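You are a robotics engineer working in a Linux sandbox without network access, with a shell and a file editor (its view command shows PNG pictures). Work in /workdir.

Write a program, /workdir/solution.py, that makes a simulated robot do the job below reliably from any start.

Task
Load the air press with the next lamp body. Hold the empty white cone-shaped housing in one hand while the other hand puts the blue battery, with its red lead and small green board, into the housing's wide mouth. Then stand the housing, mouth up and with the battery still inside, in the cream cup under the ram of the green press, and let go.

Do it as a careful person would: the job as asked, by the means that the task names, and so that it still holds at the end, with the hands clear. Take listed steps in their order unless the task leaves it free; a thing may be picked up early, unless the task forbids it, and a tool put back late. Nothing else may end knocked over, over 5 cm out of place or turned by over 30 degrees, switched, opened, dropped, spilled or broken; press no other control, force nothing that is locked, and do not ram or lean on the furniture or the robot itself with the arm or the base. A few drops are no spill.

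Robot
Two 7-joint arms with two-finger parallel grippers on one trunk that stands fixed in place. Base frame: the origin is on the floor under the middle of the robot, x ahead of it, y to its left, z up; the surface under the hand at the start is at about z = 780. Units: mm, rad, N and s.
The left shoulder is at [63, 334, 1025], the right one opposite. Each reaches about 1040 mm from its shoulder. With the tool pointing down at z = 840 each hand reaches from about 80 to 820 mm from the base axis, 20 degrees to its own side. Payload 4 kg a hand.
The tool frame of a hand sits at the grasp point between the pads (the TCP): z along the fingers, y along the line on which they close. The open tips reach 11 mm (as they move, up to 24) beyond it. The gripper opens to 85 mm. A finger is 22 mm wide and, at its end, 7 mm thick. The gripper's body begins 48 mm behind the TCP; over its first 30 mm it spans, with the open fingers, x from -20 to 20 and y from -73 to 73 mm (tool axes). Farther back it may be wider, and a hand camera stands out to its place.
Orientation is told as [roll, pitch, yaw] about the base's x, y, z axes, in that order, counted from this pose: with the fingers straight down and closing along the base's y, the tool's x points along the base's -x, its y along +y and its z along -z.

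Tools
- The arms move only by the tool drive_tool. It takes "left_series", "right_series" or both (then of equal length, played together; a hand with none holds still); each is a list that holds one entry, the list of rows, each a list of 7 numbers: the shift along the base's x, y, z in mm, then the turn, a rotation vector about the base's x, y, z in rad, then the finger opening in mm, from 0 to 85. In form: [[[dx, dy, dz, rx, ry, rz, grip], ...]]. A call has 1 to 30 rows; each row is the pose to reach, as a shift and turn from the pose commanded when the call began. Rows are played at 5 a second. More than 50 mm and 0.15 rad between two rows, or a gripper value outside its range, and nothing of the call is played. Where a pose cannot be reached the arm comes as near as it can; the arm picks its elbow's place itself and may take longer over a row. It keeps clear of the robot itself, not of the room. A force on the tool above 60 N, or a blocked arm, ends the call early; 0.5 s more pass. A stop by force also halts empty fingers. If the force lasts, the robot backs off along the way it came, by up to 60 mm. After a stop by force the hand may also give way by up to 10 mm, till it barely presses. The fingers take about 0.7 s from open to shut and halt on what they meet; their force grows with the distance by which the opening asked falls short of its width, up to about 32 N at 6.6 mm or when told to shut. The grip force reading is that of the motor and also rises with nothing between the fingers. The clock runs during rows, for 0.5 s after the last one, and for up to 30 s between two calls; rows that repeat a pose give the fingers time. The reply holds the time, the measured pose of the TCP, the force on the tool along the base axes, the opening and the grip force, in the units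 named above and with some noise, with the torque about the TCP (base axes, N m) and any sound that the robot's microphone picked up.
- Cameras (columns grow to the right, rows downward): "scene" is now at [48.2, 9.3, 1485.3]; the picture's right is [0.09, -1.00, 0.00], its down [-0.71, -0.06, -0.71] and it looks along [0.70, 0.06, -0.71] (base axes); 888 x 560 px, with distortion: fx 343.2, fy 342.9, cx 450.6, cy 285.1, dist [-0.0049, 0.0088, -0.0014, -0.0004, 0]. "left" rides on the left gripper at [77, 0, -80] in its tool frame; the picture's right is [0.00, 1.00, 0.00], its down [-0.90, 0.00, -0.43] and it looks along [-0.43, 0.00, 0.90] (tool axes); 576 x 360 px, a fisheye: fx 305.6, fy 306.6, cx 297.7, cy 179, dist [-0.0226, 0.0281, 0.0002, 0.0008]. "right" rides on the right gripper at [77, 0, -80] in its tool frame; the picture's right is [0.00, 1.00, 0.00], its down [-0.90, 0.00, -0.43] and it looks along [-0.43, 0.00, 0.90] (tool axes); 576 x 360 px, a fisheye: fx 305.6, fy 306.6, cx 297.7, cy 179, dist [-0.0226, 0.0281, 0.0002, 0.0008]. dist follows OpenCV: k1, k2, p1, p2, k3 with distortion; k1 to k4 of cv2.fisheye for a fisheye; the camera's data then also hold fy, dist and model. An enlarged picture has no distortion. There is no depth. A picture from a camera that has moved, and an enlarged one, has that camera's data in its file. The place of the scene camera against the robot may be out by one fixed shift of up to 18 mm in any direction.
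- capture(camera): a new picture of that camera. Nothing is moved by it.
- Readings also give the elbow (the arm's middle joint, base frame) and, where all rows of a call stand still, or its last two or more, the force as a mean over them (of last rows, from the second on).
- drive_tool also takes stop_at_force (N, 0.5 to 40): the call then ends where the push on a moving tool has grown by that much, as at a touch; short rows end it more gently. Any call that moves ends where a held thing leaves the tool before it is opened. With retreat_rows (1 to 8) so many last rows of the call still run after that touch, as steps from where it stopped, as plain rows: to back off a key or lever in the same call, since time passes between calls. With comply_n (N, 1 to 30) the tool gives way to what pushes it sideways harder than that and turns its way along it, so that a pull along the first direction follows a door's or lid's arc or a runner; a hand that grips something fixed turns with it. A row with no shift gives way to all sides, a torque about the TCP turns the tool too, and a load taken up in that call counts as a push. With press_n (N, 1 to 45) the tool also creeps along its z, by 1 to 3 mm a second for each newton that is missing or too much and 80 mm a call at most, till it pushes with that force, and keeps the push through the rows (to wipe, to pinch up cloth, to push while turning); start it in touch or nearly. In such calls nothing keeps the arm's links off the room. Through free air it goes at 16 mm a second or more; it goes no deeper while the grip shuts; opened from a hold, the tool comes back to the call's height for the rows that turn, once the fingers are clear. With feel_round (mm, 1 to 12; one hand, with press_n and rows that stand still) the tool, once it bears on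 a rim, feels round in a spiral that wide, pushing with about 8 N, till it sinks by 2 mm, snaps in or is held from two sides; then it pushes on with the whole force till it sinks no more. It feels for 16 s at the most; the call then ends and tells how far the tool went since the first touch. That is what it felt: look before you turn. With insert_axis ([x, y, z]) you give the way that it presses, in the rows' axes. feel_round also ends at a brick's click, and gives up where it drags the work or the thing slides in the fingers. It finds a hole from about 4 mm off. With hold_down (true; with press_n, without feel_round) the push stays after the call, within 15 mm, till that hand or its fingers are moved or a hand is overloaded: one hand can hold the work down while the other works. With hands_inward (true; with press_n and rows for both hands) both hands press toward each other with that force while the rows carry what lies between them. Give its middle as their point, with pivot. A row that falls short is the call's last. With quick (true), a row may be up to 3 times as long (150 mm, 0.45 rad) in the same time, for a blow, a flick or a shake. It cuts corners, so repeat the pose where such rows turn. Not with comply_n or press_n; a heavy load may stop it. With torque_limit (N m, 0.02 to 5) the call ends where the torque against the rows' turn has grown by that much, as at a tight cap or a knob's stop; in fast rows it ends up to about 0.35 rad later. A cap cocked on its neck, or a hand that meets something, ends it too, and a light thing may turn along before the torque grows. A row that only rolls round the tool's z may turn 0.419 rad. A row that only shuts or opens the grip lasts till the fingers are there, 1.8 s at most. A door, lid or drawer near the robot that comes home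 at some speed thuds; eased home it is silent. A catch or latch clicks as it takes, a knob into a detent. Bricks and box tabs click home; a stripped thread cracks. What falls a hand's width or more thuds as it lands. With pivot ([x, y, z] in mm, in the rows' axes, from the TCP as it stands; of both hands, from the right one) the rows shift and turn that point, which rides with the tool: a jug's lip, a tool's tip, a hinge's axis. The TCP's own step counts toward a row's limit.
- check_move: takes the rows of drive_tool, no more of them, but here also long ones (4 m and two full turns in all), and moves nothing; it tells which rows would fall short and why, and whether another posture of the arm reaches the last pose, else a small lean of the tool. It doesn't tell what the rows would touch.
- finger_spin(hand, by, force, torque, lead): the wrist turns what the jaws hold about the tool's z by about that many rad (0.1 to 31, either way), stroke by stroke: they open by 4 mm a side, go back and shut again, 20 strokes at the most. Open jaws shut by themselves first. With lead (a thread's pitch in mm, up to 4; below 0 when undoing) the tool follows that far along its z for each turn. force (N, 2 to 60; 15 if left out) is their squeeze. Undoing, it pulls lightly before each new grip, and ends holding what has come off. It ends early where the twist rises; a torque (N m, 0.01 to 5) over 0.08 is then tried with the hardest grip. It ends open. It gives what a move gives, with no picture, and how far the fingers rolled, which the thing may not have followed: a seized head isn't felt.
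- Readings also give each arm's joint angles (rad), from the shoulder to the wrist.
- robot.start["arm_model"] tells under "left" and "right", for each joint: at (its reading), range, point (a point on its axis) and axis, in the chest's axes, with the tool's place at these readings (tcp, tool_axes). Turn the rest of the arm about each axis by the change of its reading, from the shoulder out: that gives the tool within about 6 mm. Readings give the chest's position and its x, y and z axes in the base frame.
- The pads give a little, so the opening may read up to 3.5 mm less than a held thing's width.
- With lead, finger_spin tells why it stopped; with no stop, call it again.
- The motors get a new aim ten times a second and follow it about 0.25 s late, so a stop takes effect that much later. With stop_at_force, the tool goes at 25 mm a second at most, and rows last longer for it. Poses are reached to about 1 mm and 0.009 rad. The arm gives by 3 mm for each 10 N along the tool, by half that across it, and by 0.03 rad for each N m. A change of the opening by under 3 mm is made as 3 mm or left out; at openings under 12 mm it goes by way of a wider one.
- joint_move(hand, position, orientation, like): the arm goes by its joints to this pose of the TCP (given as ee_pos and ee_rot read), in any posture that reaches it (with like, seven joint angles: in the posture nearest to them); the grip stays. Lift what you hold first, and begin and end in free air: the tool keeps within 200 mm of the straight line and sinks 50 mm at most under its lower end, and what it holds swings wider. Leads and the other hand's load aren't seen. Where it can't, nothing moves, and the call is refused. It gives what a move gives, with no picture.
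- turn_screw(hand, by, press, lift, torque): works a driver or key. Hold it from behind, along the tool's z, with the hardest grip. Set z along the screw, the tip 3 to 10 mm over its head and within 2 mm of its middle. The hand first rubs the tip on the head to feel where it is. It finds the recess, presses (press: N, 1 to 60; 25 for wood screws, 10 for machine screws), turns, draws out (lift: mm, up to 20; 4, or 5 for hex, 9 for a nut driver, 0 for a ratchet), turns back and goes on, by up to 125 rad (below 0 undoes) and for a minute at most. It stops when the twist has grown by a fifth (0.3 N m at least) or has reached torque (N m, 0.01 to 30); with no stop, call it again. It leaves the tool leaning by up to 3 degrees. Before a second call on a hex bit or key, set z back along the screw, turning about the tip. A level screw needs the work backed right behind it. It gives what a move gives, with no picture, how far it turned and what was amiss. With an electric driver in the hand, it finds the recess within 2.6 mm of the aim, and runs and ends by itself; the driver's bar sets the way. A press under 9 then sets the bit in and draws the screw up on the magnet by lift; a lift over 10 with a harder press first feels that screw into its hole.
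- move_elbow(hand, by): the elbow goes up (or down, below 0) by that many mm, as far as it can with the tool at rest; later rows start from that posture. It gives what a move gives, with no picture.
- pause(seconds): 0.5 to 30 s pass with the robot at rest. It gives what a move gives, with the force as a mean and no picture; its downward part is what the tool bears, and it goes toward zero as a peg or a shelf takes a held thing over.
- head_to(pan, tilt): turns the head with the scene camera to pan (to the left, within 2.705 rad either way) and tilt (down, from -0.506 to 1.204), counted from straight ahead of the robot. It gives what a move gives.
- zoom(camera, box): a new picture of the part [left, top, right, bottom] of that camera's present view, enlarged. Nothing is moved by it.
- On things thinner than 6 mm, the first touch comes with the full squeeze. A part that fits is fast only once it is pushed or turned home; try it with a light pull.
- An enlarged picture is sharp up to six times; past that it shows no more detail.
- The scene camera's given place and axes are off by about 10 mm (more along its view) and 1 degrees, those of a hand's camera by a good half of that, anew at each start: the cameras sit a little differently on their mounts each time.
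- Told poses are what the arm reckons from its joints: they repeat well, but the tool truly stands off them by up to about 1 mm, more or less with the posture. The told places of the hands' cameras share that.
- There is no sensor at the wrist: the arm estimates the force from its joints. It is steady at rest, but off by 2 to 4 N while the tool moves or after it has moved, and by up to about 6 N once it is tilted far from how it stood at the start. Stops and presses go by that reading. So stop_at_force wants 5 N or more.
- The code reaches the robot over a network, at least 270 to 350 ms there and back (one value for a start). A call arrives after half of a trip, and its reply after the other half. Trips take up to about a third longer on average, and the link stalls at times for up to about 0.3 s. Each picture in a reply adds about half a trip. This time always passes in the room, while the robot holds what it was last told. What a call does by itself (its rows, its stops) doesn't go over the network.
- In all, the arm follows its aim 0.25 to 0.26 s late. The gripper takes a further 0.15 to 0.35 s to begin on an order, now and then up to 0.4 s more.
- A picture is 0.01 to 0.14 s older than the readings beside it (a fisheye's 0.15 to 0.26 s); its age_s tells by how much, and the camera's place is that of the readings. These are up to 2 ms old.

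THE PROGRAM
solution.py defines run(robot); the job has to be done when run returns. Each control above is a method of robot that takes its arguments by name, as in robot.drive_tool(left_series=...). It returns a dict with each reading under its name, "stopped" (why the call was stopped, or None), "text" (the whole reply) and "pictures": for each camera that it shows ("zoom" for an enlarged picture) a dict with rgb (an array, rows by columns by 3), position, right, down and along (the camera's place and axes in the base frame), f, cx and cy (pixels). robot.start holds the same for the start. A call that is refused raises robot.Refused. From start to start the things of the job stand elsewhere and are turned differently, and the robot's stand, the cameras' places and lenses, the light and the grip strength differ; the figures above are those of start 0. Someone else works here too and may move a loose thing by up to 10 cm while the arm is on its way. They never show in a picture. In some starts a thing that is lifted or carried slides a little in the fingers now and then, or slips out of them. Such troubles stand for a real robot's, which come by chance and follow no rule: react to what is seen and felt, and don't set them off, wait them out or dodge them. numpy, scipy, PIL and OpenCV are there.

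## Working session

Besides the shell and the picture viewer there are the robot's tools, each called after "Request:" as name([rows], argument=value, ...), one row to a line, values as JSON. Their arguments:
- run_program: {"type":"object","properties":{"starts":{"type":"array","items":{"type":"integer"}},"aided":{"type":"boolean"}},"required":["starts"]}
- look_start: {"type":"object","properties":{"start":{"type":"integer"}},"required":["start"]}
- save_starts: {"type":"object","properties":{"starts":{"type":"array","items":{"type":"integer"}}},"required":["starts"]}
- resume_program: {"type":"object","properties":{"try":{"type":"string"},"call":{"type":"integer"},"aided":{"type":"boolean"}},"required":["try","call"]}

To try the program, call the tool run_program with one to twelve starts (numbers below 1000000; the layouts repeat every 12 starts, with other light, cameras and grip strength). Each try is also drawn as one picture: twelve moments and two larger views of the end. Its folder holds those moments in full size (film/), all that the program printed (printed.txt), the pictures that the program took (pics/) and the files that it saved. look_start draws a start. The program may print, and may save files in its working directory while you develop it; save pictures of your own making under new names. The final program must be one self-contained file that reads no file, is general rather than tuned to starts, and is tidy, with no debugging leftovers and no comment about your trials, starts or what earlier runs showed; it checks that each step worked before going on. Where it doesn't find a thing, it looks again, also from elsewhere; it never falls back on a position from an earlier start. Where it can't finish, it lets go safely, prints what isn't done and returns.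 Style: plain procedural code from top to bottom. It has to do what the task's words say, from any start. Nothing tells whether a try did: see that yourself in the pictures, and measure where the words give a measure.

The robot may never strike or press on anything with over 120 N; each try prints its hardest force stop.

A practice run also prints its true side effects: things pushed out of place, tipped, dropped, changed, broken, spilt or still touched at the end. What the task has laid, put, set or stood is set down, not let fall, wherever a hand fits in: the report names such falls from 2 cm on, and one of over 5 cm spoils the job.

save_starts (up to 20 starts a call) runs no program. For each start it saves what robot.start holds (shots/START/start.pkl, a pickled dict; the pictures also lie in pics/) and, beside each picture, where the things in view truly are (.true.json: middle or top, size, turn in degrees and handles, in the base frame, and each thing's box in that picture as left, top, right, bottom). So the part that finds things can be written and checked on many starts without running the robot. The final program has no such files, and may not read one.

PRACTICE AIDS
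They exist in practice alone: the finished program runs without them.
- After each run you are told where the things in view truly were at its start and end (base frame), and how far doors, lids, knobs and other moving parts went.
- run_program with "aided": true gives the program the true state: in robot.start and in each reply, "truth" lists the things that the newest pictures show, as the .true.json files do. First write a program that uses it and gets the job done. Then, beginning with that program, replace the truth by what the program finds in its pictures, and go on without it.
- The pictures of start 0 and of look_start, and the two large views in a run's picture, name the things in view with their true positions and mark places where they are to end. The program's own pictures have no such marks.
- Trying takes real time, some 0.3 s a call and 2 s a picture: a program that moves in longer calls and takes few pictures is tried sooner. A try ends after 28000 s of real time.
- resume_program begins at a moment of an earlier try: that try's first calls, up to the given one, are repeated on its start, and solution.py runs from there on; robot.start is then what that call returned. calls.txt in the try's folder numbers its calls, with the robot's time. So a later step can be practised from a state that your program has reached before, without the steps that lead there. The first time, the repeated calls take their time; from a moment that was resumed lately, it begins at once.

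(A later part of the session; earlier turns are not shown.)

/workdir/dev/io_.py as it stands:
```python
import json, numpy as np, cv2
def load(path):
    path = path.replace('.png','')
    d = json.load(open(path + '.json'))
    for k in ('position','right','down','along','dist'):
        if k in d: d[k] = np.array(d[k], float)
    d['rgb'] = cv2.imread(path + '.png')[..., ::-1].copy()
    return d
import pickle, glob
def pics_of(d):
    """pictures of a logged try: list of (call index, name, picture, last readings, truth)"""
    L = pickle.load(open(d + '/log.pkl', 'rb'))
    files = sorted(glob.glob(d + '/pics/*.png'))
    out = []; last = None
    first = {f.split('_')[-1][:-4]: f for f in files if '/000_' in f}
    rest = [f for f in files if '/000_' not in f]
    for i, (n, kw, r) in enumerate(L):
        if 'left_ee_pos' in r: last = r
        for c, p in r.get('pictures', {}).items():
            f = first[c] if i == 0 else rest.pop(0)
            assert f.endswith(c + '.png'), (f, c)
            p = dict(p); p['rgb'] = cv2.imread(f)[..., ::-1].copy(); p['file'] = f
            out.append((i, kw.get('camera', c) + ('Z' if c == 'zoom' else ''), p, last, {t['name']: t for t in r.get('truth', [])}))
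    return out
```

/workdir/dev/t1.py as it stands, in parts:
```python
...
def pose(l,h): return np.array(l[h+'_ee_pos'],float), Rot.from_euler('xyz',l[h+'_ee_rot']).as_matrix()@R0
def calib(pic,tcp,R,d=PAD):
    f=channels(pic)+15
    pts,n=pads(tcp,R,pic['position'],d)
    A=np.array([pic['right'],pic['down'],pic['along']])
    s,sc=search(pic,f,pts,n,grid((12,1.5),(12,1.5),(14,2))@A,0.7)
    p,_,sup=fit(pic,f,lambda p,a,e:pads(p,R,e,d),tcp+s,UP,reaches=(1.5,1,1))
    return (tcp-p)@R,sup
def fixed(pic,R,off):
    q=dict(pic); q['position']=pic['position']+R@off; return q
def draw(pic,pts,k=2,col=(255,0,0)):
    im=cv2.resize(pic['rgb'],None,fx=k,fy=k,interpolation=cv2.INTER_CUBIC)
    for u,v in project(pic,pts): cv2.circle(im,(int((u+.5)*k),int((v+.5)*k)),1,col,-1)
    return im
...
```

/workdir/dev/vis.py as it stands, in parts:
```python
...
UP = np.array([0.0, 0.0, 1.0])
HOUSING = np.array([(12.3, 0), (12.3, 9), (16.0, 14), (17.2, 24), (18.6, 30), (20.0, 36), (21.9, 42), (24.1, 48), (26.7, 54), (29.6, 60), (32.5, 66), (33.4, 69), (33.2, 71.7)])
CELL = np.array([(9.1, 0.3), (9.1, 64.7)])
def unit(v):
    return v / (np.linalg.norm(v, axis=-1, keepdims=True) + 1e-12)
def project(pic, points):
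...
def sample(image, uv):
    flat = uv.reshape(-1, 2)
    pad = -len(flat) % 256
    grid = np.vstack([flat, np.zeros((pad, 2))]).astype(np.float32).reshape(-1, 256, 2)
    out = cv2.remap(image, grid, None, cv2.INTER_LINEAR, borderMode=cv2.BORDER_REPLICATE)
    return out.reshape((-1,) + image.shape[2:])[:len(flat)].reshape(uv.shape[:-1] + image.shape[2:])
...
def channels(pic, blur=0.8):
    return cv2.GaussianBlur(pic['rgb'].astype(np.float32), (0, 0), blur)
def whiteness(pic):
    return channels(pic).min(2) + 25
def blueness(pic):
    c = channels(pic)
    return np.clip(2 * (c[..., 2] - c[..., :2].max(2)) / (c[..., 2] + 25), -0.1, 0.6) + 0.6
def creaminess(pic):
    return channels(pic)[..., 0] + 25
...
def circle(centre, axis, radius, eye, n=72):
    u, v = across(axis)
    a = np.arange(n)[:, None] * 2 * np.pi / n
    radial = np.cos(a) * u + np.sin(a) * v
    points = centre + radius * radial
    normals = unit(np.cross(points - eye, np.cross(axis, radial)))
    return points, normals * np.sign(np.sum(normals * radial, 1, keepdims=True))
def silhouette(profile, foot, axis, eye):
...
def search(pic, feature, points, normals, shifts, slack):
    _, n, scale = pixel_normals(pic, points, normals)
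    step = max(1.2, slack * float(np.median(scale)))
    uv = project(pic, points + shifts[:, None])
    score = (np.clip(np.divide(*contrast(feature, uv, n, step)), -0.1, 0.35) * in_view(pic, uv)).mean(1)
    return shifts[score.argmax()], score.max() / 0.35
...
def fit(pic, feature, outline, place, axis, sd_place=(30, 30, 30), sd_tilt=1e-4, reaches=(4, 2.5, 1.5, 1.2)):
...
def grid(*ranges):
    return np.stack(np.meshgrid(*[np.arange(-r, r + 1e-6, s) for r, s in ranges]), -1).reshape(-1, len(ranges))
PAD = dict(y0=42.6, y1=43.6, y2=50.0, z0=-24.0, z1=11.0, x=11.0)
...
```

View /tmp/m.png

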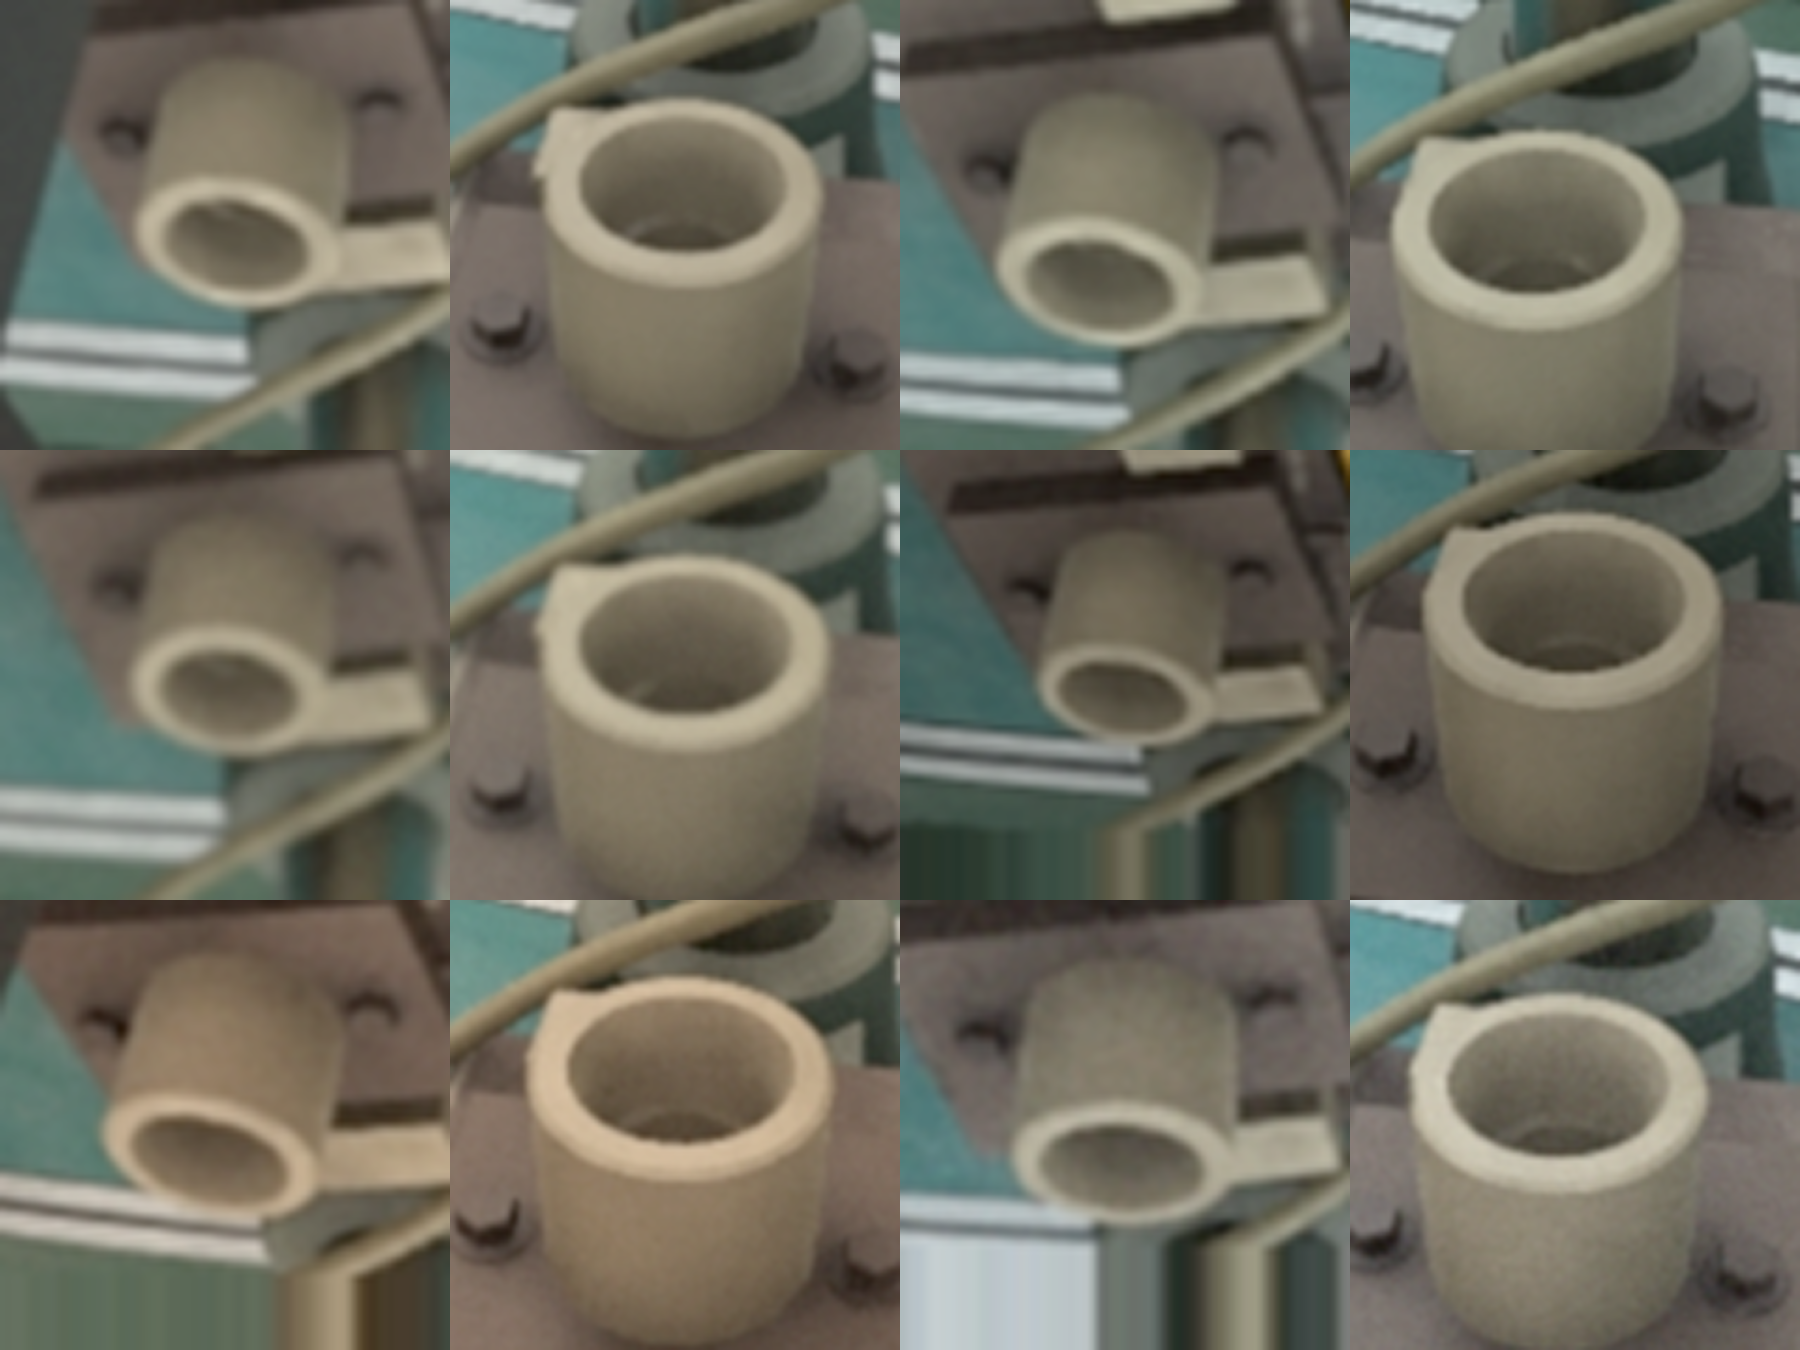

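```bash
cd /workdir; cat > dev/t2.py <<'E'
import sys,time; sys.path.insert(0,'dev')
from t1 import *
import vis
D={s:{(i,n):(p,l,t) for i,n,p,l,t in pics_of(f'runs/006_start{s}') if n in('left','right','leftZ')} for s in range(1,13)}
def ring(c,a,e,ri=23,ro=29.5):
    p1,n1=circle(c,a,ri,e,90); p2,n2=circle(c,a,ro,e,40)
    return np.vstack([p1,p2]),np.vstack([-n1,n2])
def run(pad,hous,cup,cell,show=False):
    E=[]
    for s,P in D.items():
        off=np.mean([calib(P[i,'right'][0],*pose(P[i,'right'][1],'right'),pad)[0] for i in (6,10,12)],0)
        offl=np.mean([calib(P[i,'left'][0],*pose(P[i,'left'][1],'left'),pad)[0] for i in (19,21)],0)
        out=[]
        for i,cam in ((10,'right'),(12,'right'),(6,'right'),(19,'left'),(21,'left')):
            p,l,t=P[i,cam]; tcp,R=pose(l,cam); q=fixed(p,R,off if cam=='right' else offl)
            hd=unit(np.cross(UP,R[:,1])); F=np.array([hd,np.cross(UP,hd),UP])
            if i==6:
                H=np.array(t['press nest']['top'])+[0,0,cup[2]]; f=creaminess(q); ol=lambda p,a,e:ring(p,a,e,*cup[:2])
            elif cam=='right':
                H=np.array(t['fitted housing']['centre'])-[0,0,36]; f=whiteness(q); ol=lambda p,a,e:silhouette(hous,p,a,e)
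            else:
                H=np.array(t['battery']['centre'])-[0,0,32]; f=blueness(q); ol=lambda p,a,e:silhouette(cell,p,a,e)
            pts,n=ol(H,UP,q['position'])
            sh,sc=search(q,f,pts,n,grid((12,1.5),(12,1.5),(0,1)),1.5)
            a,_,sup=fit(q,f,ol,H+sh,UP)
            out+=[*(F@(a-H)),sup*10]
        E.append(out+list(off)+list(offl))
    E=np.array(E)
    if show: print(E)
    print('mean',E.mean(0)); print('std ',E.std(0))
if __name__=='__main__':
    run(PAD,HOUSING,(23,29.5,30),CELL,True)
    h=HOUSING+[0.5,0]
    run(dict(PAD,z0=-26,z1=9),h,(23,29.5,30),CELL)
E
python3 dev/t2.py
```

```text
[[ -0.2   2.2   2.9   9.    0.5   1.    1.9   9.2   7.3   3.5  -1.5   8.5   8.9   3.8  10.9   8.4   4.   -0.3   3.7   9.8   9.2  -4.5 -12.7   1.9   3.5  -8. ]
 [ -0.9  -0.3   3.3   9.2   0.   -0.4   1.8   9.5   7.9   0.6   0.6   8.7   7.   -0.    7.9   7.8   3.6  -2.3   1.6   9.9  -1.9   4.6   2.3  -1.2   4.8  10.4]
 [ -1.4   2.8   2.8   9.7  -0.4   2.3   2.    9.9   6.1   3.2  -2.1   8.6   8.1   3.8   7.8   8.7   4.3   0.6   1.6   9.5   8.1   5.3   2.5  -0.8   0.3   1.3]
 [  0.1   1.5   2.9   9.7   0.5   0.3   2.    9.5   6.7   1.6  -0.6   8.6  12.8   6.   13.1   8.2   6.2   0.7   4.    9.1  -5.7  -7.3  11.9   8.9  -7.2  -2.8]
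 [ -0.9   1.    3.8   9.7  -0.    0.8   2.    9.6   7.4   0.5  -0.9   8.5   5.8   4.5   7.3   8.8   2.4   0.4   1.8   9.8   4.7  -2.7  -0.6  -1.2   1.1  13. ]
 [  0.4  -0.1   3.4   9.2   0.8  -0.7   2.    9.    6.5  -0.2  -0.    9.   12.7   6.9  12.9   8.4   6.3   1.3   3.4   9.2  -3.2   8.6  -1.7   5.9  -0.8  -1.1]
 [ -0.1  -1.5   3.6   9.    0.6  -0.6   2.4   8.9   7.1  -0.1   1.6   8.5   7.8   4.5   9.9   8.4   3.7   0.3   3.3   9.5  -4.3   0.8   0.7   0.2   3.8  -7.3]
 [ -0.6  -1.1   3.    9.6   0.3  -1.2   1.6   9.5   6.6  -0.2  -0.3   8.2   9.9   1.1  12.6   8.    4.4  -2.7   4.3   9.7  -3.    0.1   3.7   0.7   6.8  -3. ]
 [ -0.2   0.1   3.5   9.4   0.3   0.1   2.2   9.2   6.4  -0.4   1.3   8.6   7.    1.8   6.    8.6   4.2  -0.7   1.1   9.8  -5.1  -0.3   7.7   3.4  -1.2   3.4]
 [ -0.4  -0.9   4.2   9.7   0.1  -0.2   3.1   9.3   6.6   0.3   1.8   9.1   6.4   3.5   8.3   8.6   2.6   0.4   1.8   9.8   0.6  -2.4  11.2  -3.1  -4.3  10.3]
 [  0.9   3.1   3.5   9.4   1.    2.5   2.5   9.3   7.8   3.4  -0.7   8.4   8.7   3.4  10.8   8.    3.3  -0.7   2.2   9.3   0.6   0.9   4.2  -2.1  -9.   12.2]
 [ -0.6   0.5   4.1   9.3  -0.3  -0.3   2.4   9.6   8.3   0.9   0.1   8.4  10.    5.6  12.5   8.3   4.7   0.9   3.1   9.    3.6   1.5   0.7  -5.2  -4.7   6.8]]
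mean [-0.3  0.6  3.4  9.4  0.3  0.3  2.2  9.4  7.1  1.1 -0.1  8.6  8.8  3.7 10.   8.3  4.1 -0.2  2.7  9.5  0.3  0.4  2.5  0.6 -0.6  2.9]
std  [0.6 1.5 0.5 0.3 0.4 1.1 0.4 0.3 0.7 1.4 1.2 0.2 2.2 1.9 2.4 0.3 1.1 1.2 1.  0.3 4.9 4.2 6.2 3.8 4.7 7.2]
mean [-0.   0.6  1.5  9.7  0.2  0.3  1.3  9.6  5.   1.1  0.3  8.6  9.3  3.6 11.7  8.4  4.8 -0.2  4.5  9.6  0.3  0.4  0.5  0.6 -0.5  1. ]
std  [0.6 1.5 0.5 0.2 0.4 1.1 0.4 0.1 0.7 1.4 1.2 0.2 2.1 1.9 2.2 0.3 1.1 1.1 1.1 0.3 4.8 4.2 6.2 3.8 4.7 7.3]
```

```bash
cd /workdir; python3 - <<'E'
import sys; sys.path.insert(0,'/workdir/dev')
from t1 import *
import pickle,glob
for s in range(20):
    d=pickle.load(open(f'shots/{s}/start.pkl','rb'))
    print(s,d['right_ee_pos'],d['left_ee_pos'],d['chest position'],d['pictures']['scene']['f'],d['pictures']['right']['f'],d['head pan, tilt'])
print(d['arm_model']['right']['point'][:3], d['arm_model']['left']['range'])
ims=[]
for s in (3,5,8):
    P={(i,n):(p,l,t) for i,n,p,l,t in pics_of(f'/workdir/runs/006_start{s}')}
    off=np.mean([calib(P[i,'right'][0],*pose(P[i,'right'][1],'right'))[0] for i in (6,10,12)],0)
    offl=np.mean([calib(P[i,'left'][0],*pose(P[i,'left'][1],'left'))[0] for i in (19,21)],0)
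    for key,hw in (((22,'leftZ'),150),((19,'left'),35),((17,'right'),25),((36,'right'),60)):
        p,l,t=P[key]; h=key[1].rstrip('Z')
        q=fixed(p,pose(l,h)[1],off if h=='right' else offl)
        B=np.array(t['battery']['centre'])+[0,0,33]
        u,v=project(q,B)
        c=cv2.getRectSubPix(p['rgb'],(2*hw,2*hw),(float(u),float(v)))
        c=np.clip(255*(c/255.)**0.7,0,255).astype(np.uint8)
        ims.append(cv2.resize(c,(450,450),interpolation=cv2.INTER_CUBIC))
cv2.imwrite('/tmp/m.png',np.vstack([np.hstack(ims[i:i+4]) for i in (0,4,8)])[...,::-1])
E
```

```text
0 [409.1, -209.9, 1161.8] [363.3, 97.9, 1178.8] [0.0, -0.2, 1024.8] 343.2 305.6 [0.089, 0.787]
1 [413.3, -201.7, 1137.2] [353.5, 129.0, 1176.8] [0.1, 0.0, 1024.9] 442.7 305.6 [-0.344, 0.794]
2 [366.5, -278.5, 1139.4] [434.1, 151.6, 1123.6] [0.3, 0.1, 1024.9] 405.8 305.6 [-0.258, 0.792]
3 [411.3, -204.9, 1135.2] [441.6, 128.7, 1113.5] [0.2, 0.0, 1024.9] 468.7 305.6 [-0.23, 0.85]
4 [368.2, -274.9, 1176.5] [455.5, 63.9, 1139.0] [-0.0, 0.1, 1024.8] 405.8 305.6 [-0.248, 0.698]
5 [400.5, -225.2, 1174.0] [443.2, 122.3, 1093.4] [-0.2, -0.1, 1024.8] 376.3 305.6 [-0.419, 0.752]
6 [469.9, -273.4, 1093.4] [445.1, 116.2, 1065.3] [-0.0, -0.0, 1024.8] 350.3 305.6 [0.234, 0.73]
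7 [362.8, -283.1, 1160.7] [542.6, 28.9, 1108.2] [0.0, 0.0, 1024.8] 431.3 305.6 [-0.286, 0.703]
8 [430.1, -162.6, 1121.8] [430.2, 163.4, 1086.9] [-0.0, -0.1, 1024.8] 448.1 305.6 [0.035, 0.806]
9 [405.1, -217.7, 1089.5] [445.0, 116.9, 1116.3] [-0.1, -0.0, 1024.7] 401.5 305.6 [-0.052, 0.908]
10 [414.8, -197.7, 1135.3] [449.4, 97.3, 1117.5] [0.1, -0.1, 1024.8] 363.6 305.6 [0.044, 0.775]
11 [404.5, -362.2, 1087.4] [453.7, 76.3, 1065.2] [-0.1, 0.2, 1024.7] 348.2 305.6 [0.056, 0.84]
12 [420.9, -185.2, 1096.5] [425.0, 175.8, 1088.9] [0.1, -0.1, 1024.8] 354.4 305.6 [-0.127, 0.733]
13 [397.3, -230.6, 1170.7] [359.1, 112.9, 1185.0] [-0.1, 0.2, 1024.9] 365.0 305.6 [-0.185, 0.834]
14 [381.0, -258.3, 1146.0] [356.2, 119.5, 1158.5] [0.1, 0.1, 1024.9] 412.2 305.6 [0.042, 0.717]
15 [344.0, -152.8, 1174.3] [426.7, 172.7, 1135.9] [-0.0, 0.1, 1024.8] 441.9 305.6 [-0.222, 0.735]
16 [321.1, -196.7, 1193.0] [445.1, 115.1, 1120.2] [-0.1, 0.0, 1024.8] 381.0 305.6 [-0.183, 0.906]
17 [412.3, -203.2, 1128.8] [434.1, 151.4, 1110.4] [-0.0, -0.1, 1024.8] 434.6 305.6 [-0.035, 0.871]
18 [389.1, -245.9, 1190.8] [349.6, 139.6, 1173.2] [-0.1, 0.0, 1024.9] 450.4 305.6 [-0.129, 0.759]
19 [439.4, -320.0, 1091.1] [455.3, 64.0, 1112.4] [0.0, 0.0, 1024.8] 466.8 305.6 [-0.002, 0.693]
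[[60.0, -330.0, -128.4], [64.4, -327.0, 0.0], [142.6, -429.9, 166.1]] [[-3.05433, 3.05433], [-2.19911, 2.19911], [-3.05433, 3.05433], [0.03491, 2.53073], [-3.05433, 3.05433], [-2.04204, 2.04204], [-3.05433, 3.05433]]
```

View /tmp/m.png

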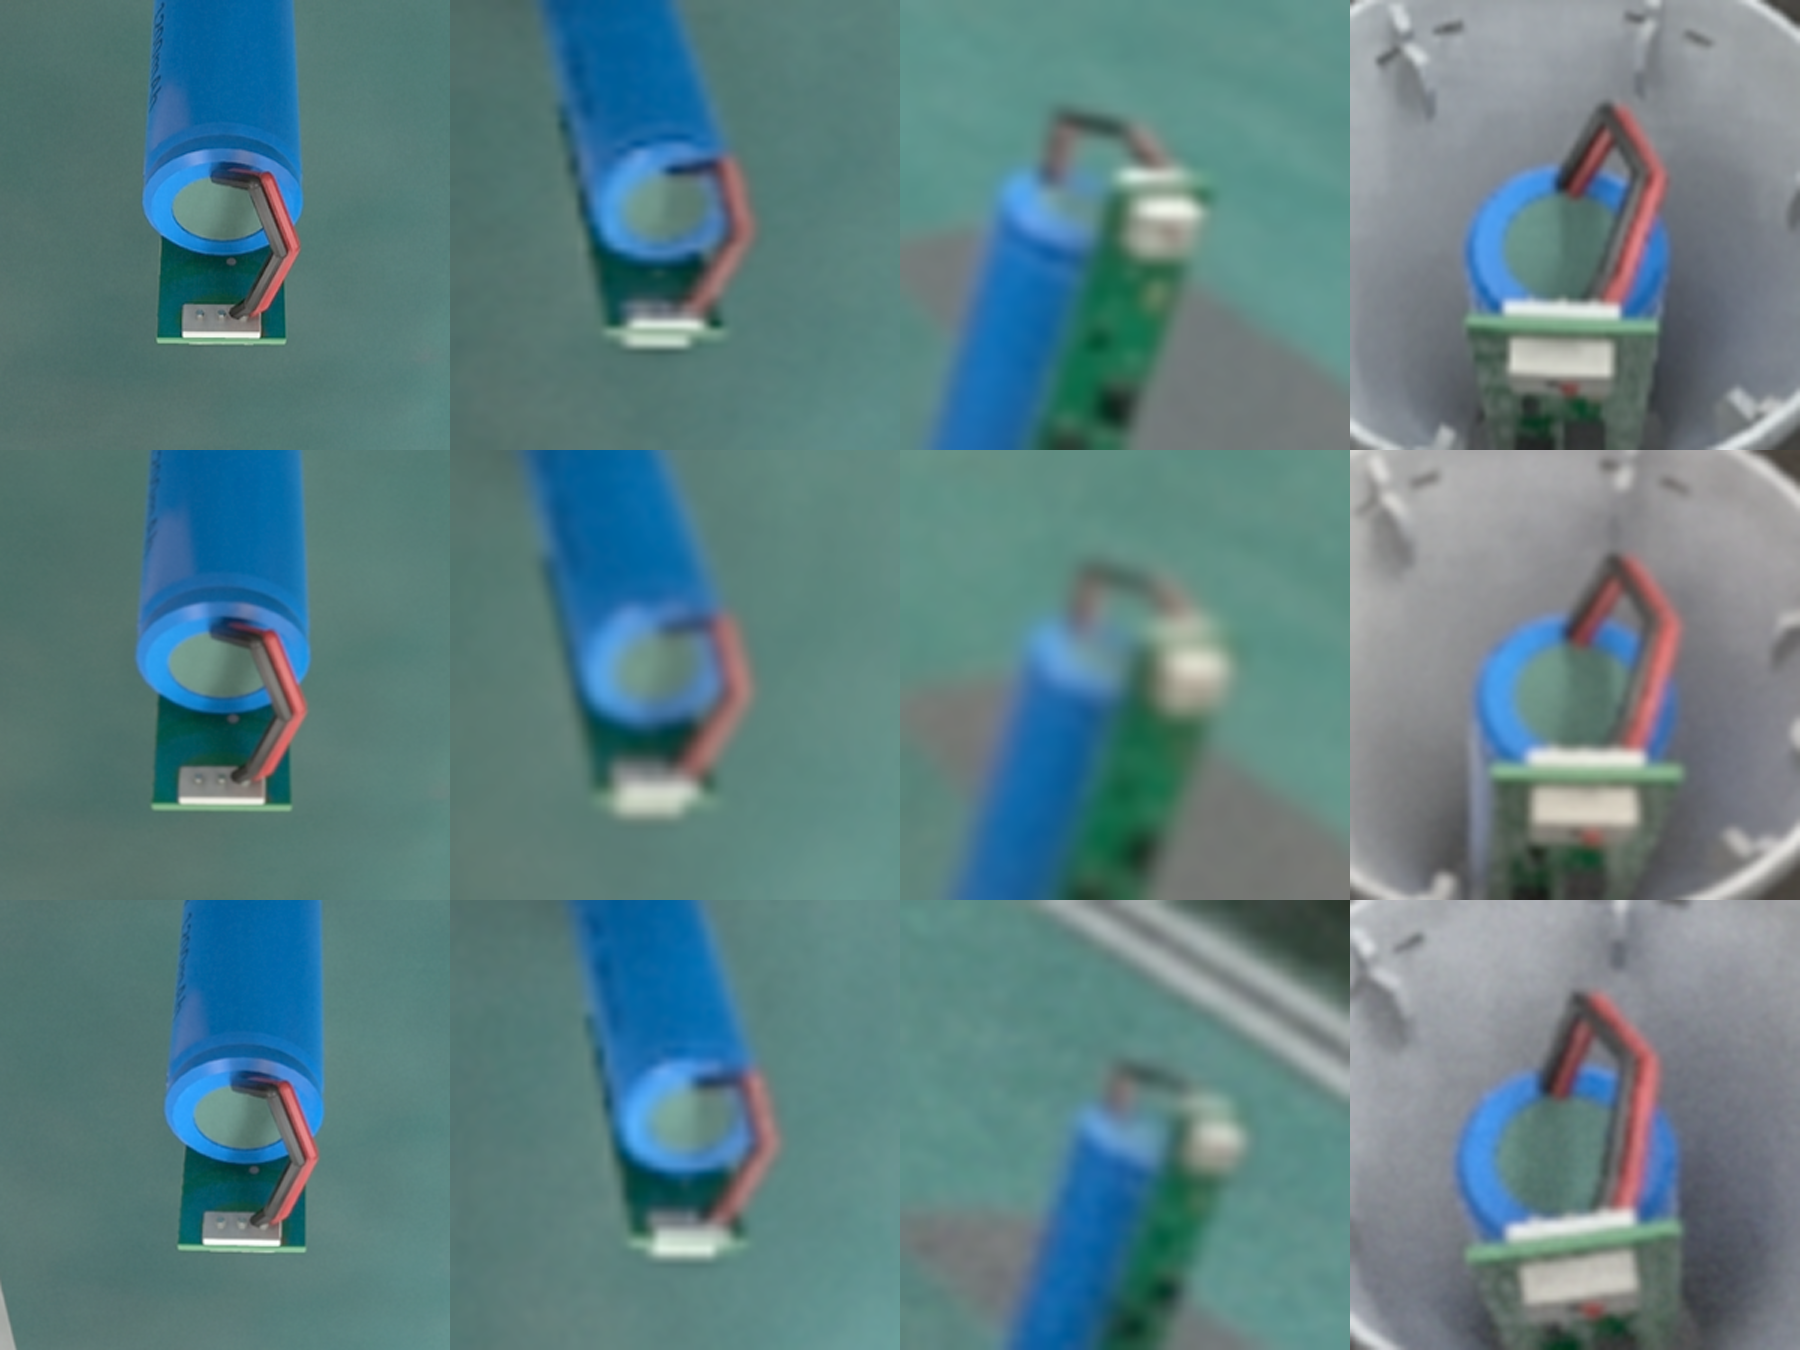

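```bash
cd /workdir; cat > dev/t3.py <<'E'
import sys,time; sys.path.insert(0,'dev')
from t1 import *
PAD.update(z0=-26,z1=9)
HO=HOUSING+[0.5,0]
G=grid((16,1),(12,1),(10,1))+[0,0,72]
red=[];wh=[]
ims=[]
for s in range(1,13):
    P={(i,n):(p,l,t) for i,n,p,l,t in pics_of(f'runs/006_start{s}')}
    off=np.mean([calib(P[i,'right'][0],*pose(P[i,'right'][1],'right'))[0] for i in (6,10,12)],0)
    offl=np.mean([calib(P[i,'left'][0],*pose(P[i,'left'][1],'left'))[0] for i in (19,21)],0)
    r_,w_=[],[]
    for key in ((22,'leftZ'),(19,'left'),(17,'right'),(12,'right')):
        p,l,t=P[key]; h=key[1].rstrip('Z')
        q=fixed(p,pose(l,h)[1],off if h=='right' else offl)
        B=np.array(t['battery']['centre'])-[0,0,32]; f=blueness(q); ol=lambda p,a,e:silhouette(CELL,p,a,e)
        sh,sc=search(q,f,*ol(B,UP,q['position']),grid((12,1.5),(12,1.5),(0,1)),1.5)
        a,_,sup=fit(q,f,ol,B+sh,UP,sd_place=(30,30,.1))
        if key[0]==22:
            b,_,sup2=fit(q,f,ol,B+sh,UP); print(s,'zoom cell',a-B,round(sup,2),b-B,round(sup2,2),end=' ')
        u=np.array([0,-1.,0]); F=np.array([u,np.cross(UP,u),UP])
        c=sample(channels(q),project(q,a+G@F))
        r_.append(np.clip((c[:,0]-c[:,1])/(c.sum(1)/3+20),0,1)); w_.append(c.min(1))
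    red.append(np.array(r_)); wh.append(np.array(w_))
    for i in (17,36,39,41):
        p,l,t=P[i,'right']; tcp,R=pose(l,'right'); q=fixed(p,R,off)
        hd=unit(np.cross(UP,R[:,1])); F=np.array([hd,np.cross(UP,hd),UP])
        H=np.array(t['fitted housing']['centre']); f=whiteness(q)
        ol=lambda p,a,e:silhouette(HO,p-72*a,a,e)
        g=tcp+9*UP
        sh,sc=search(q,f,*ol(g,UP,q['position']),grid((8,1),(4,1),(8,1))@F,0.8)
        a,ax,sup=fit(q,f,ol,g+sh,UP,sd_tilt=0.1,reaches=(2.5,1.5,1,1))
        print('|',F@(a-36*ax-H),np.degrees(F@ax)[:2],t['fitted housing']['tilt'],round(sup,2),end=' ')
        if i==41: ims.append(draw(q,ol(a,ax,q['position'])[0])[340:720,350:830])
    print()
cv2.imwrite('/tmp/m.png',np.vstack([np.hstack(ims[i:i+4]) for i in (0,4,8)])[...,::-1])
red=np.array(red).mean(0); wh=np.array(wh).mean(0)
r=(red[0]*red[1])**.5*(red[2]+.02); 
for uu in range(-8,13,2):
    m=G[:,0]==uu; j=r[m].argmax(); print(G[m][j],np.round(red[:,m][:,j]*100))
w=wh.min(0); print(G[np.argsort(-w)[:12]],np.sort(w)[::-1][:12])
E
python3 dev/t3.py
```

```text
1 zoom cell [ 0.3 -0.2  0.1] 0.98 [0.3 2.3 2.4] 0.91 | [ 3.4 -0.2 -2.3] [ 2.3 -1.4] 0 0.86 | [ 3.7 -0.3 -2.9] [ 2.3 -1.3] 0 0.83 | [ 5.1  1.  -4.6] [-2.9 -1.5] 0 0.82 | [ 2.   1.3 -3.5] [ 2.1 -0.7] 0 0.67 
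2 zoom cell [2.1 1.3 0. ] 0.94 [2.1 1.8 0.6] 0.96 | [ 5.6  0.3 -3.3] [-5.6  0.4] 1 0.91 | [ 5.   0.4 -3. ] [-5.5  0.4] 1 0.88 | [ 6.9  0.3 -3.2] [-6.5  0.2] 1 0.9 | [ 7.   0.4 -3.4] [-5.5 -1.2] 1 0.81 
3 zoom cell [-0.2  1.4  0.1] 0.98 [-0.2  2.9  1.5] 0.94 | [ 6.2  2.9 -4.9] [-3.9 -1.1] 2 0.99 | [ 5.9  2.4 -4.8] [-4.1 -1. ] 2 1.0 | [ 6.6  1.4 -5.1] [-5.  -1.1] 2 0.99 | [ 5.6  1.3 -5.8] [-3.6 -0.9] 2 0.88 
4 zoom cell [-0.4  1.6  0.1] 0.98 [-0.5  3.8  2. ] 0.91 | [ 6.3 -0.1 -3.1] [-4.6 -2.2] 0 1.0 | [ 6.4 -0.2 -3.4] [-4.7 -2.5] 0 1.0 | [ 4.8  0.7 -3.9] [-4.1 -2.4] 0 1.0 | [ 4.9  0.2 -3.4] [-4.  -2.4] 0 0.97 
5 zoom cell [-0.4  0.   0.1] 0.97 [-0.3  1.9  1.7] 0.93 | [ 7.7  0.6 -5.4] [-4.5 -0.1] 1 0.98 | [ 7.4  0.7 -5.3] [-4.1 -0.3] 1 0.99 | [ 6.2 -0.6 -4.3] [-5.4 -0.7] 0 0.99 | [ 6.6 -0.9 -4.5] [-5.  -0.6] 0 0.87 
6 zoom cell [-0.9  1.4  0.1] 0.97 [-0.9  3.3  2. ] 0.99 | [ 6.9 -0.2 -4.3] [-3.3 -0.3] 0 0.82 | [ 7.  -0.1 -4.3] [-3.3 -0.3] 0 0.82 | [ 5.5  0.5 -3.5] [-3.  -0.8] 1 0.83 | [ 1.6 -0.4 -2.2] [ 2.  -0.4] 1 0.7 
7 zoom cell [ 0.  -0.3  0.1] 0.97 [0.2 2.3 2.7] 0.93 | [ 6.4 -0.4 -3.8] [-5.   1.1] 1 0.9 | [ 6.1 -0.6 -3.5] [-4.7  1.2] 1 0.92 | [ 7.3  0.7 -3.7] [-4.7  1.1] 0 0.86 | [ 7.4  0.5 -3.6] [-5.1  1.1] 1 0.88 
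8 zoom cell [2.5 0.7 0.1] 0.95 [2.6 2.7 2.5] 0.99 | [ 6.7 -1.1 -4.4] [-4.8 -0.1] 0 1.0 | [ 6.3 -1.1 -4. ] [-4.6 -0.2] 0 1.0 | [ 5.  -0.6 -4.1] [-4.9 -0.7] 1 1.0 | [ 5.4 -0.7 -4.3] [-4.7 -0.2] 0 0.97 
9 zoom cell [0.6 2.2 0.1] 0.98 [0.6 3.4 1.1] 0.97 | [ 6.3  0.8 -3.4] [-3.7 -0.3] 1 0.99 | [ 6.   0.4 -3.1] [-3.9 -0.4] 1 0.98 | [ 5.1 -0.2 -3.2] [-5.8 -0.3] 2 0.97 | [ 6.6 -0.1 -4.2] [-3.7 -1.1] 2 0.72 
10 zoom cell [ 0.1 -0.2  0.1] 0.99 [-0.   2.6  2.4] 0.9 | [ 5.4  0.3 -2.8] [-5.6  0.4] 0 1.0 | [ 5.7  0.4 -2.9] [-5.8  0.4] 0 1.0 | [ 6.   0.4 -2.7] [-5.1  1. ] 1 1.0 | [ 5.9 -0.5 -3.1] [-5.3  0.6] 0 0.94 
11 zoom cell [ 1.  -0.3  0.1] 0.98 [0.8 2.  2.2] 0.91 | [ 8.3  3.  -4.2] [-5.8 -1.4] 2 1.0 | [ 7.9  4.  -4.2] [-5.7 -1.4] 2 1.0 | [ 7.9  1.7 -4.8] [-6.5 -1.6] 2 1.0 | [ 6.8  2.3 -4.9] [-5.4 -1.2] 2 1.0 
12 zoom cell [-0.3 -0.   0.1] 0.98 [-0.4  2.2  1.9] 0.9 | [ 6.4  0.1 -3.9] [-6.4  0. ] 2 1.0 | [ 5.9  0.1 -3.5] [-5.5  0. ] 2 0.96 | [ 7.5  0.1 -3.9] [-9.1 -0.3] 3 1.0 | [-4.5  3.1  5.9] [-0.1 -0. ] 3 0.62 
[-8.  6. 72.] [72. 33.  0.  0.]
[-6.  7. 74.] [79. 35.  0.  0.]
[-4.  7. 73.] [77. 31.  0.  0.]
[-2.  8. 72.] [71. 34.  0.  0.]
[ 0.  6. 75.] [77. 31.  0.  0.]
[ 2.  6. 74.] [82. 32.  0.  0.]
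[ 4.  5. 74.] [74. 34.  1.  0.]
[ 6.  5. 74.] [80. 31.  1.  0.]
[ 8.  8. 67.] [54. 31.  2.  0.]
[10.  6. 69.] [80. 32.  2.  1.]
[12.  6. 68.] [77. 28.  1.  0.]
[[14.  1. 73.]
 [14.  0. 73.]
 [13.  2. 73.]
 [13.  1. 73.]
 [14.  2. 73.]
 [13.  0. 73.]
 [13.  3. 73.]
 [14.  0. 72.]
 [15.  1. 72.]
 [14. -1. 73.]
 [15.  0. 72.]
 [15.  2. 72.]] [129.2 128.5 128.2 128.1 127.8 126.  125.7 125.2 125.  124.9 124.6 123.9]
```

View /tmp/m.png

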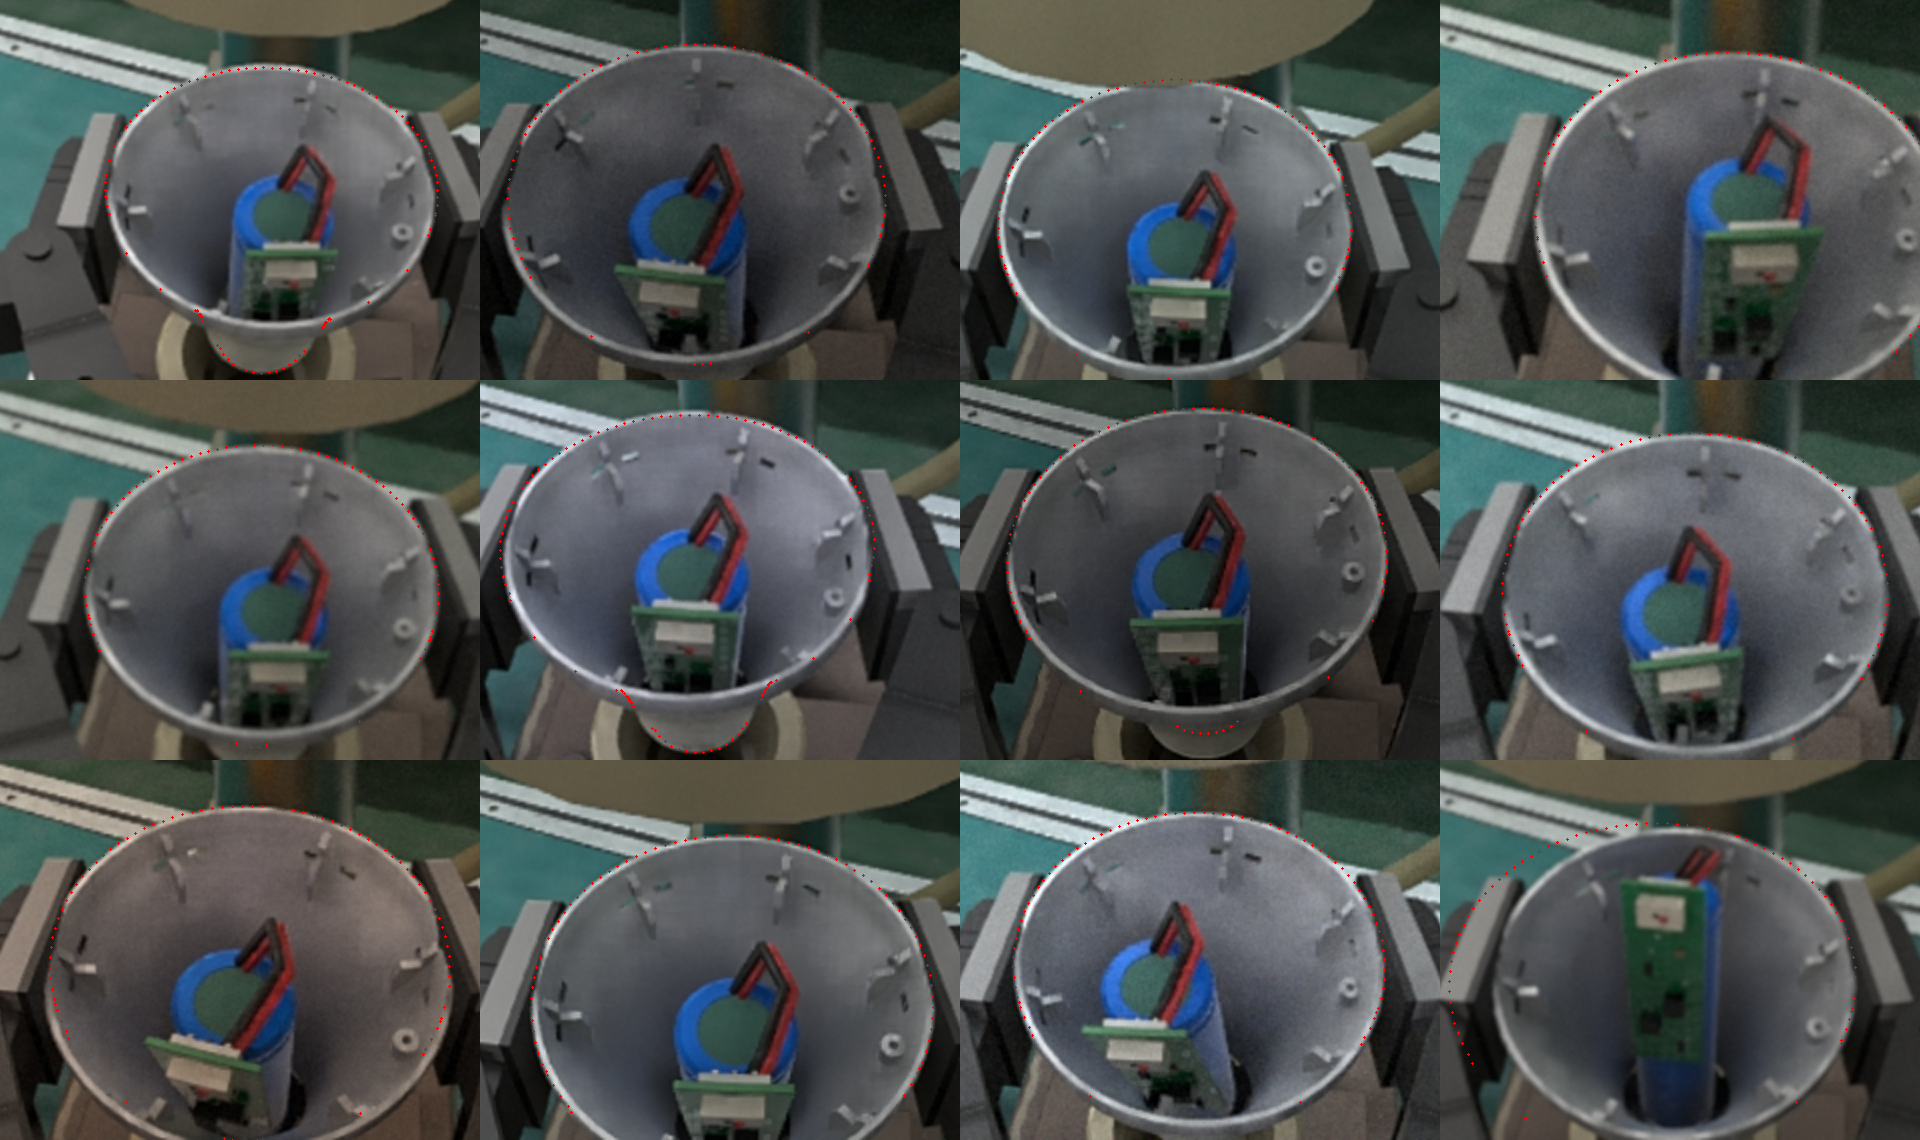

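```bash
cd /workdir; cat > dev/t4.py <<'E'
import sys,time; sys.path.insert(0,'dev')
from t1 import *
PAD.update(z0=-26,z1=9)
D={}
for s in range(1,13):
    P={(i,n):(p,l,t) for i,n,p,l,t in pics_of(f'runs/006_start{s}')}
    off=np.mean([calib(P[i,'right'][0],*pose(P[i,'right'][1],'right'))[0] for i in (6,10,12)],0)
    D[s]=(off,[P[i,'right'] for i in (17,36,39,41)])
def rim(ro,ri):
    def f(c,a,e):
        p1,n1=circle(c,a,ro,e,100)
        if ri is None: return p1,n1
        p2,n2=circle(c,a,ri,e,100)
        return np.vstack([p1,p2]),np.vstack([n1,-n2])
    return f
for ro,ri in ((33.3,None),(33.3,31.7),(33.5,32)):
  E=[];ims=[]
  for s,(off,V) in D.items():
    for p,l,t in V:
        tcp,R=pose(l,'right'); q=fixed(p,R,off)
        hd=unit(np.cross(UP,R[:,1])); F=np.array([hd,np.cross(UP,hd),UP])
        H=np.array(t['fitted housing']['centre']); f=whiteness(q)
        ol=rim(ro,ri)
        g=tcp+9*UP
        sh,sc=search(q,f,*ol(g,UP,q['position']),grid((8,1),(4,.5),(8,1))@F,0.4)
        a,ax,sup=fit(q,f,ol,g+sh,UP,sd_tilt=0.1,reaches=(2,1.5,1,1))
        E.append([*(F@(a-36*ax-H)),*np.degrees(F@ax)[:2],t['fitted housing']['tilt'],sup*10,*(F@(a-tcp)),*(F@(H-tcp))])
    ims.append(draw(q,ol(a,ax,q['position'])[0][::3])[340:720,350:830])
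  E=np.array(E); print(ro,ri,E.mean(0),E.std(0))
  if ro==33.3 and ri: print(E[2::4]); cv2.imwrite('/tmp/m.png',np.vstack([np.hstack(ims[i:i+4]) for i in (0,4,8)])[...,::-1])
E
python3 dev/t4.py
```

```text
33.3 None [  3.4   0.6  -1.5  -3.   -0.5   0.9   9.2   2.1   0.1   7.2   0.6  -0.2 -27.2] [3.6 1.5 3.5 2.2 0.9 0.9 1.2 2.8 1.3 3.6 0.7 0.7 0.6]
33.3 31.7 [  3.8   0.5  -2.7  -2.5  -0.4   0.9   8.4   2.8   0.    6.    0.6  -0.2 -27.2] [2.5 1.3 2.2 2.  1.  0.9 1.4 2.2 1.  2.2 0.7 0.7 0.6]
[[  3.7   1.2  -3.6  -3.2  -1.6   0.    9.5   2.9   1.1   4.9   1.2   0.9 -27.4]
 [ -0.6   1.   -5.1   3.2  -1.1   1.    5.9   1.5   0.9   4.1  -0.    0.5 -26.8]
 [  4.5   1.4  -3.7  -3.4  -1.2   2.    9.9   5.1  -0.3   5.3   2.6  -0.9 -26.9]
 [  3.7   0.9  -3.1  -3.9  -2.3   0.    9.8   1.9  -1.2   6.    0.6  -0.7 -26.8]
 [  4.1  -0.5  -3.2  -3.6  -0.6   0.    9.5   3.5  -0.6   4.4   1.6   0.3 -28.3]
 [  4.1   0.4  -2.6  -3.   -0.9   1.    9.7   3.4   0.2   6.1   1.2   0.4 -27.2]
 [  5.6   0.7  -2.6  -3.9   0.9   0.    9.9   3.9   1.    7.    0.8  -0.3 -26.3]
 [  3.5  -0.5  -3.   -4.1  -0.7   1.    9.1   1.1  -0.1   5.3   0.2   0.9 -27.6]
 [  5.7  -0.4  -3.7   0.2   0.7   2.    7.1   6.7   0.7   4.8   0.9   0.6 -27.5]
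 [  4.8   0.4  -1.6  -4.9   1.    1.   10.1   2.7   0.6   6.8   0.9  -0.4 -27.5]
 [ -0.    2.9   1.5  -2.1  -0.1   2.    7.8  -0.1   1.2  10.6   1.2  -1.6 -26.9]
 [  6.9   0.1  -4.3  -2.    0.    3.    6.7   6.2  -0.2   3.9   0.5  -0.3 -27.8]]
33.5 32 [  4.3   0.6  -3.1  -2.7  -0.5   0.9   8.6   3.2   0.    5.7   0.6  -0.2 -27.2] [2.5 1.3 2.1 1.7 0.9 0.9 1.2 2.2 1.1 2.1 0.7 0.7 0.6]
```

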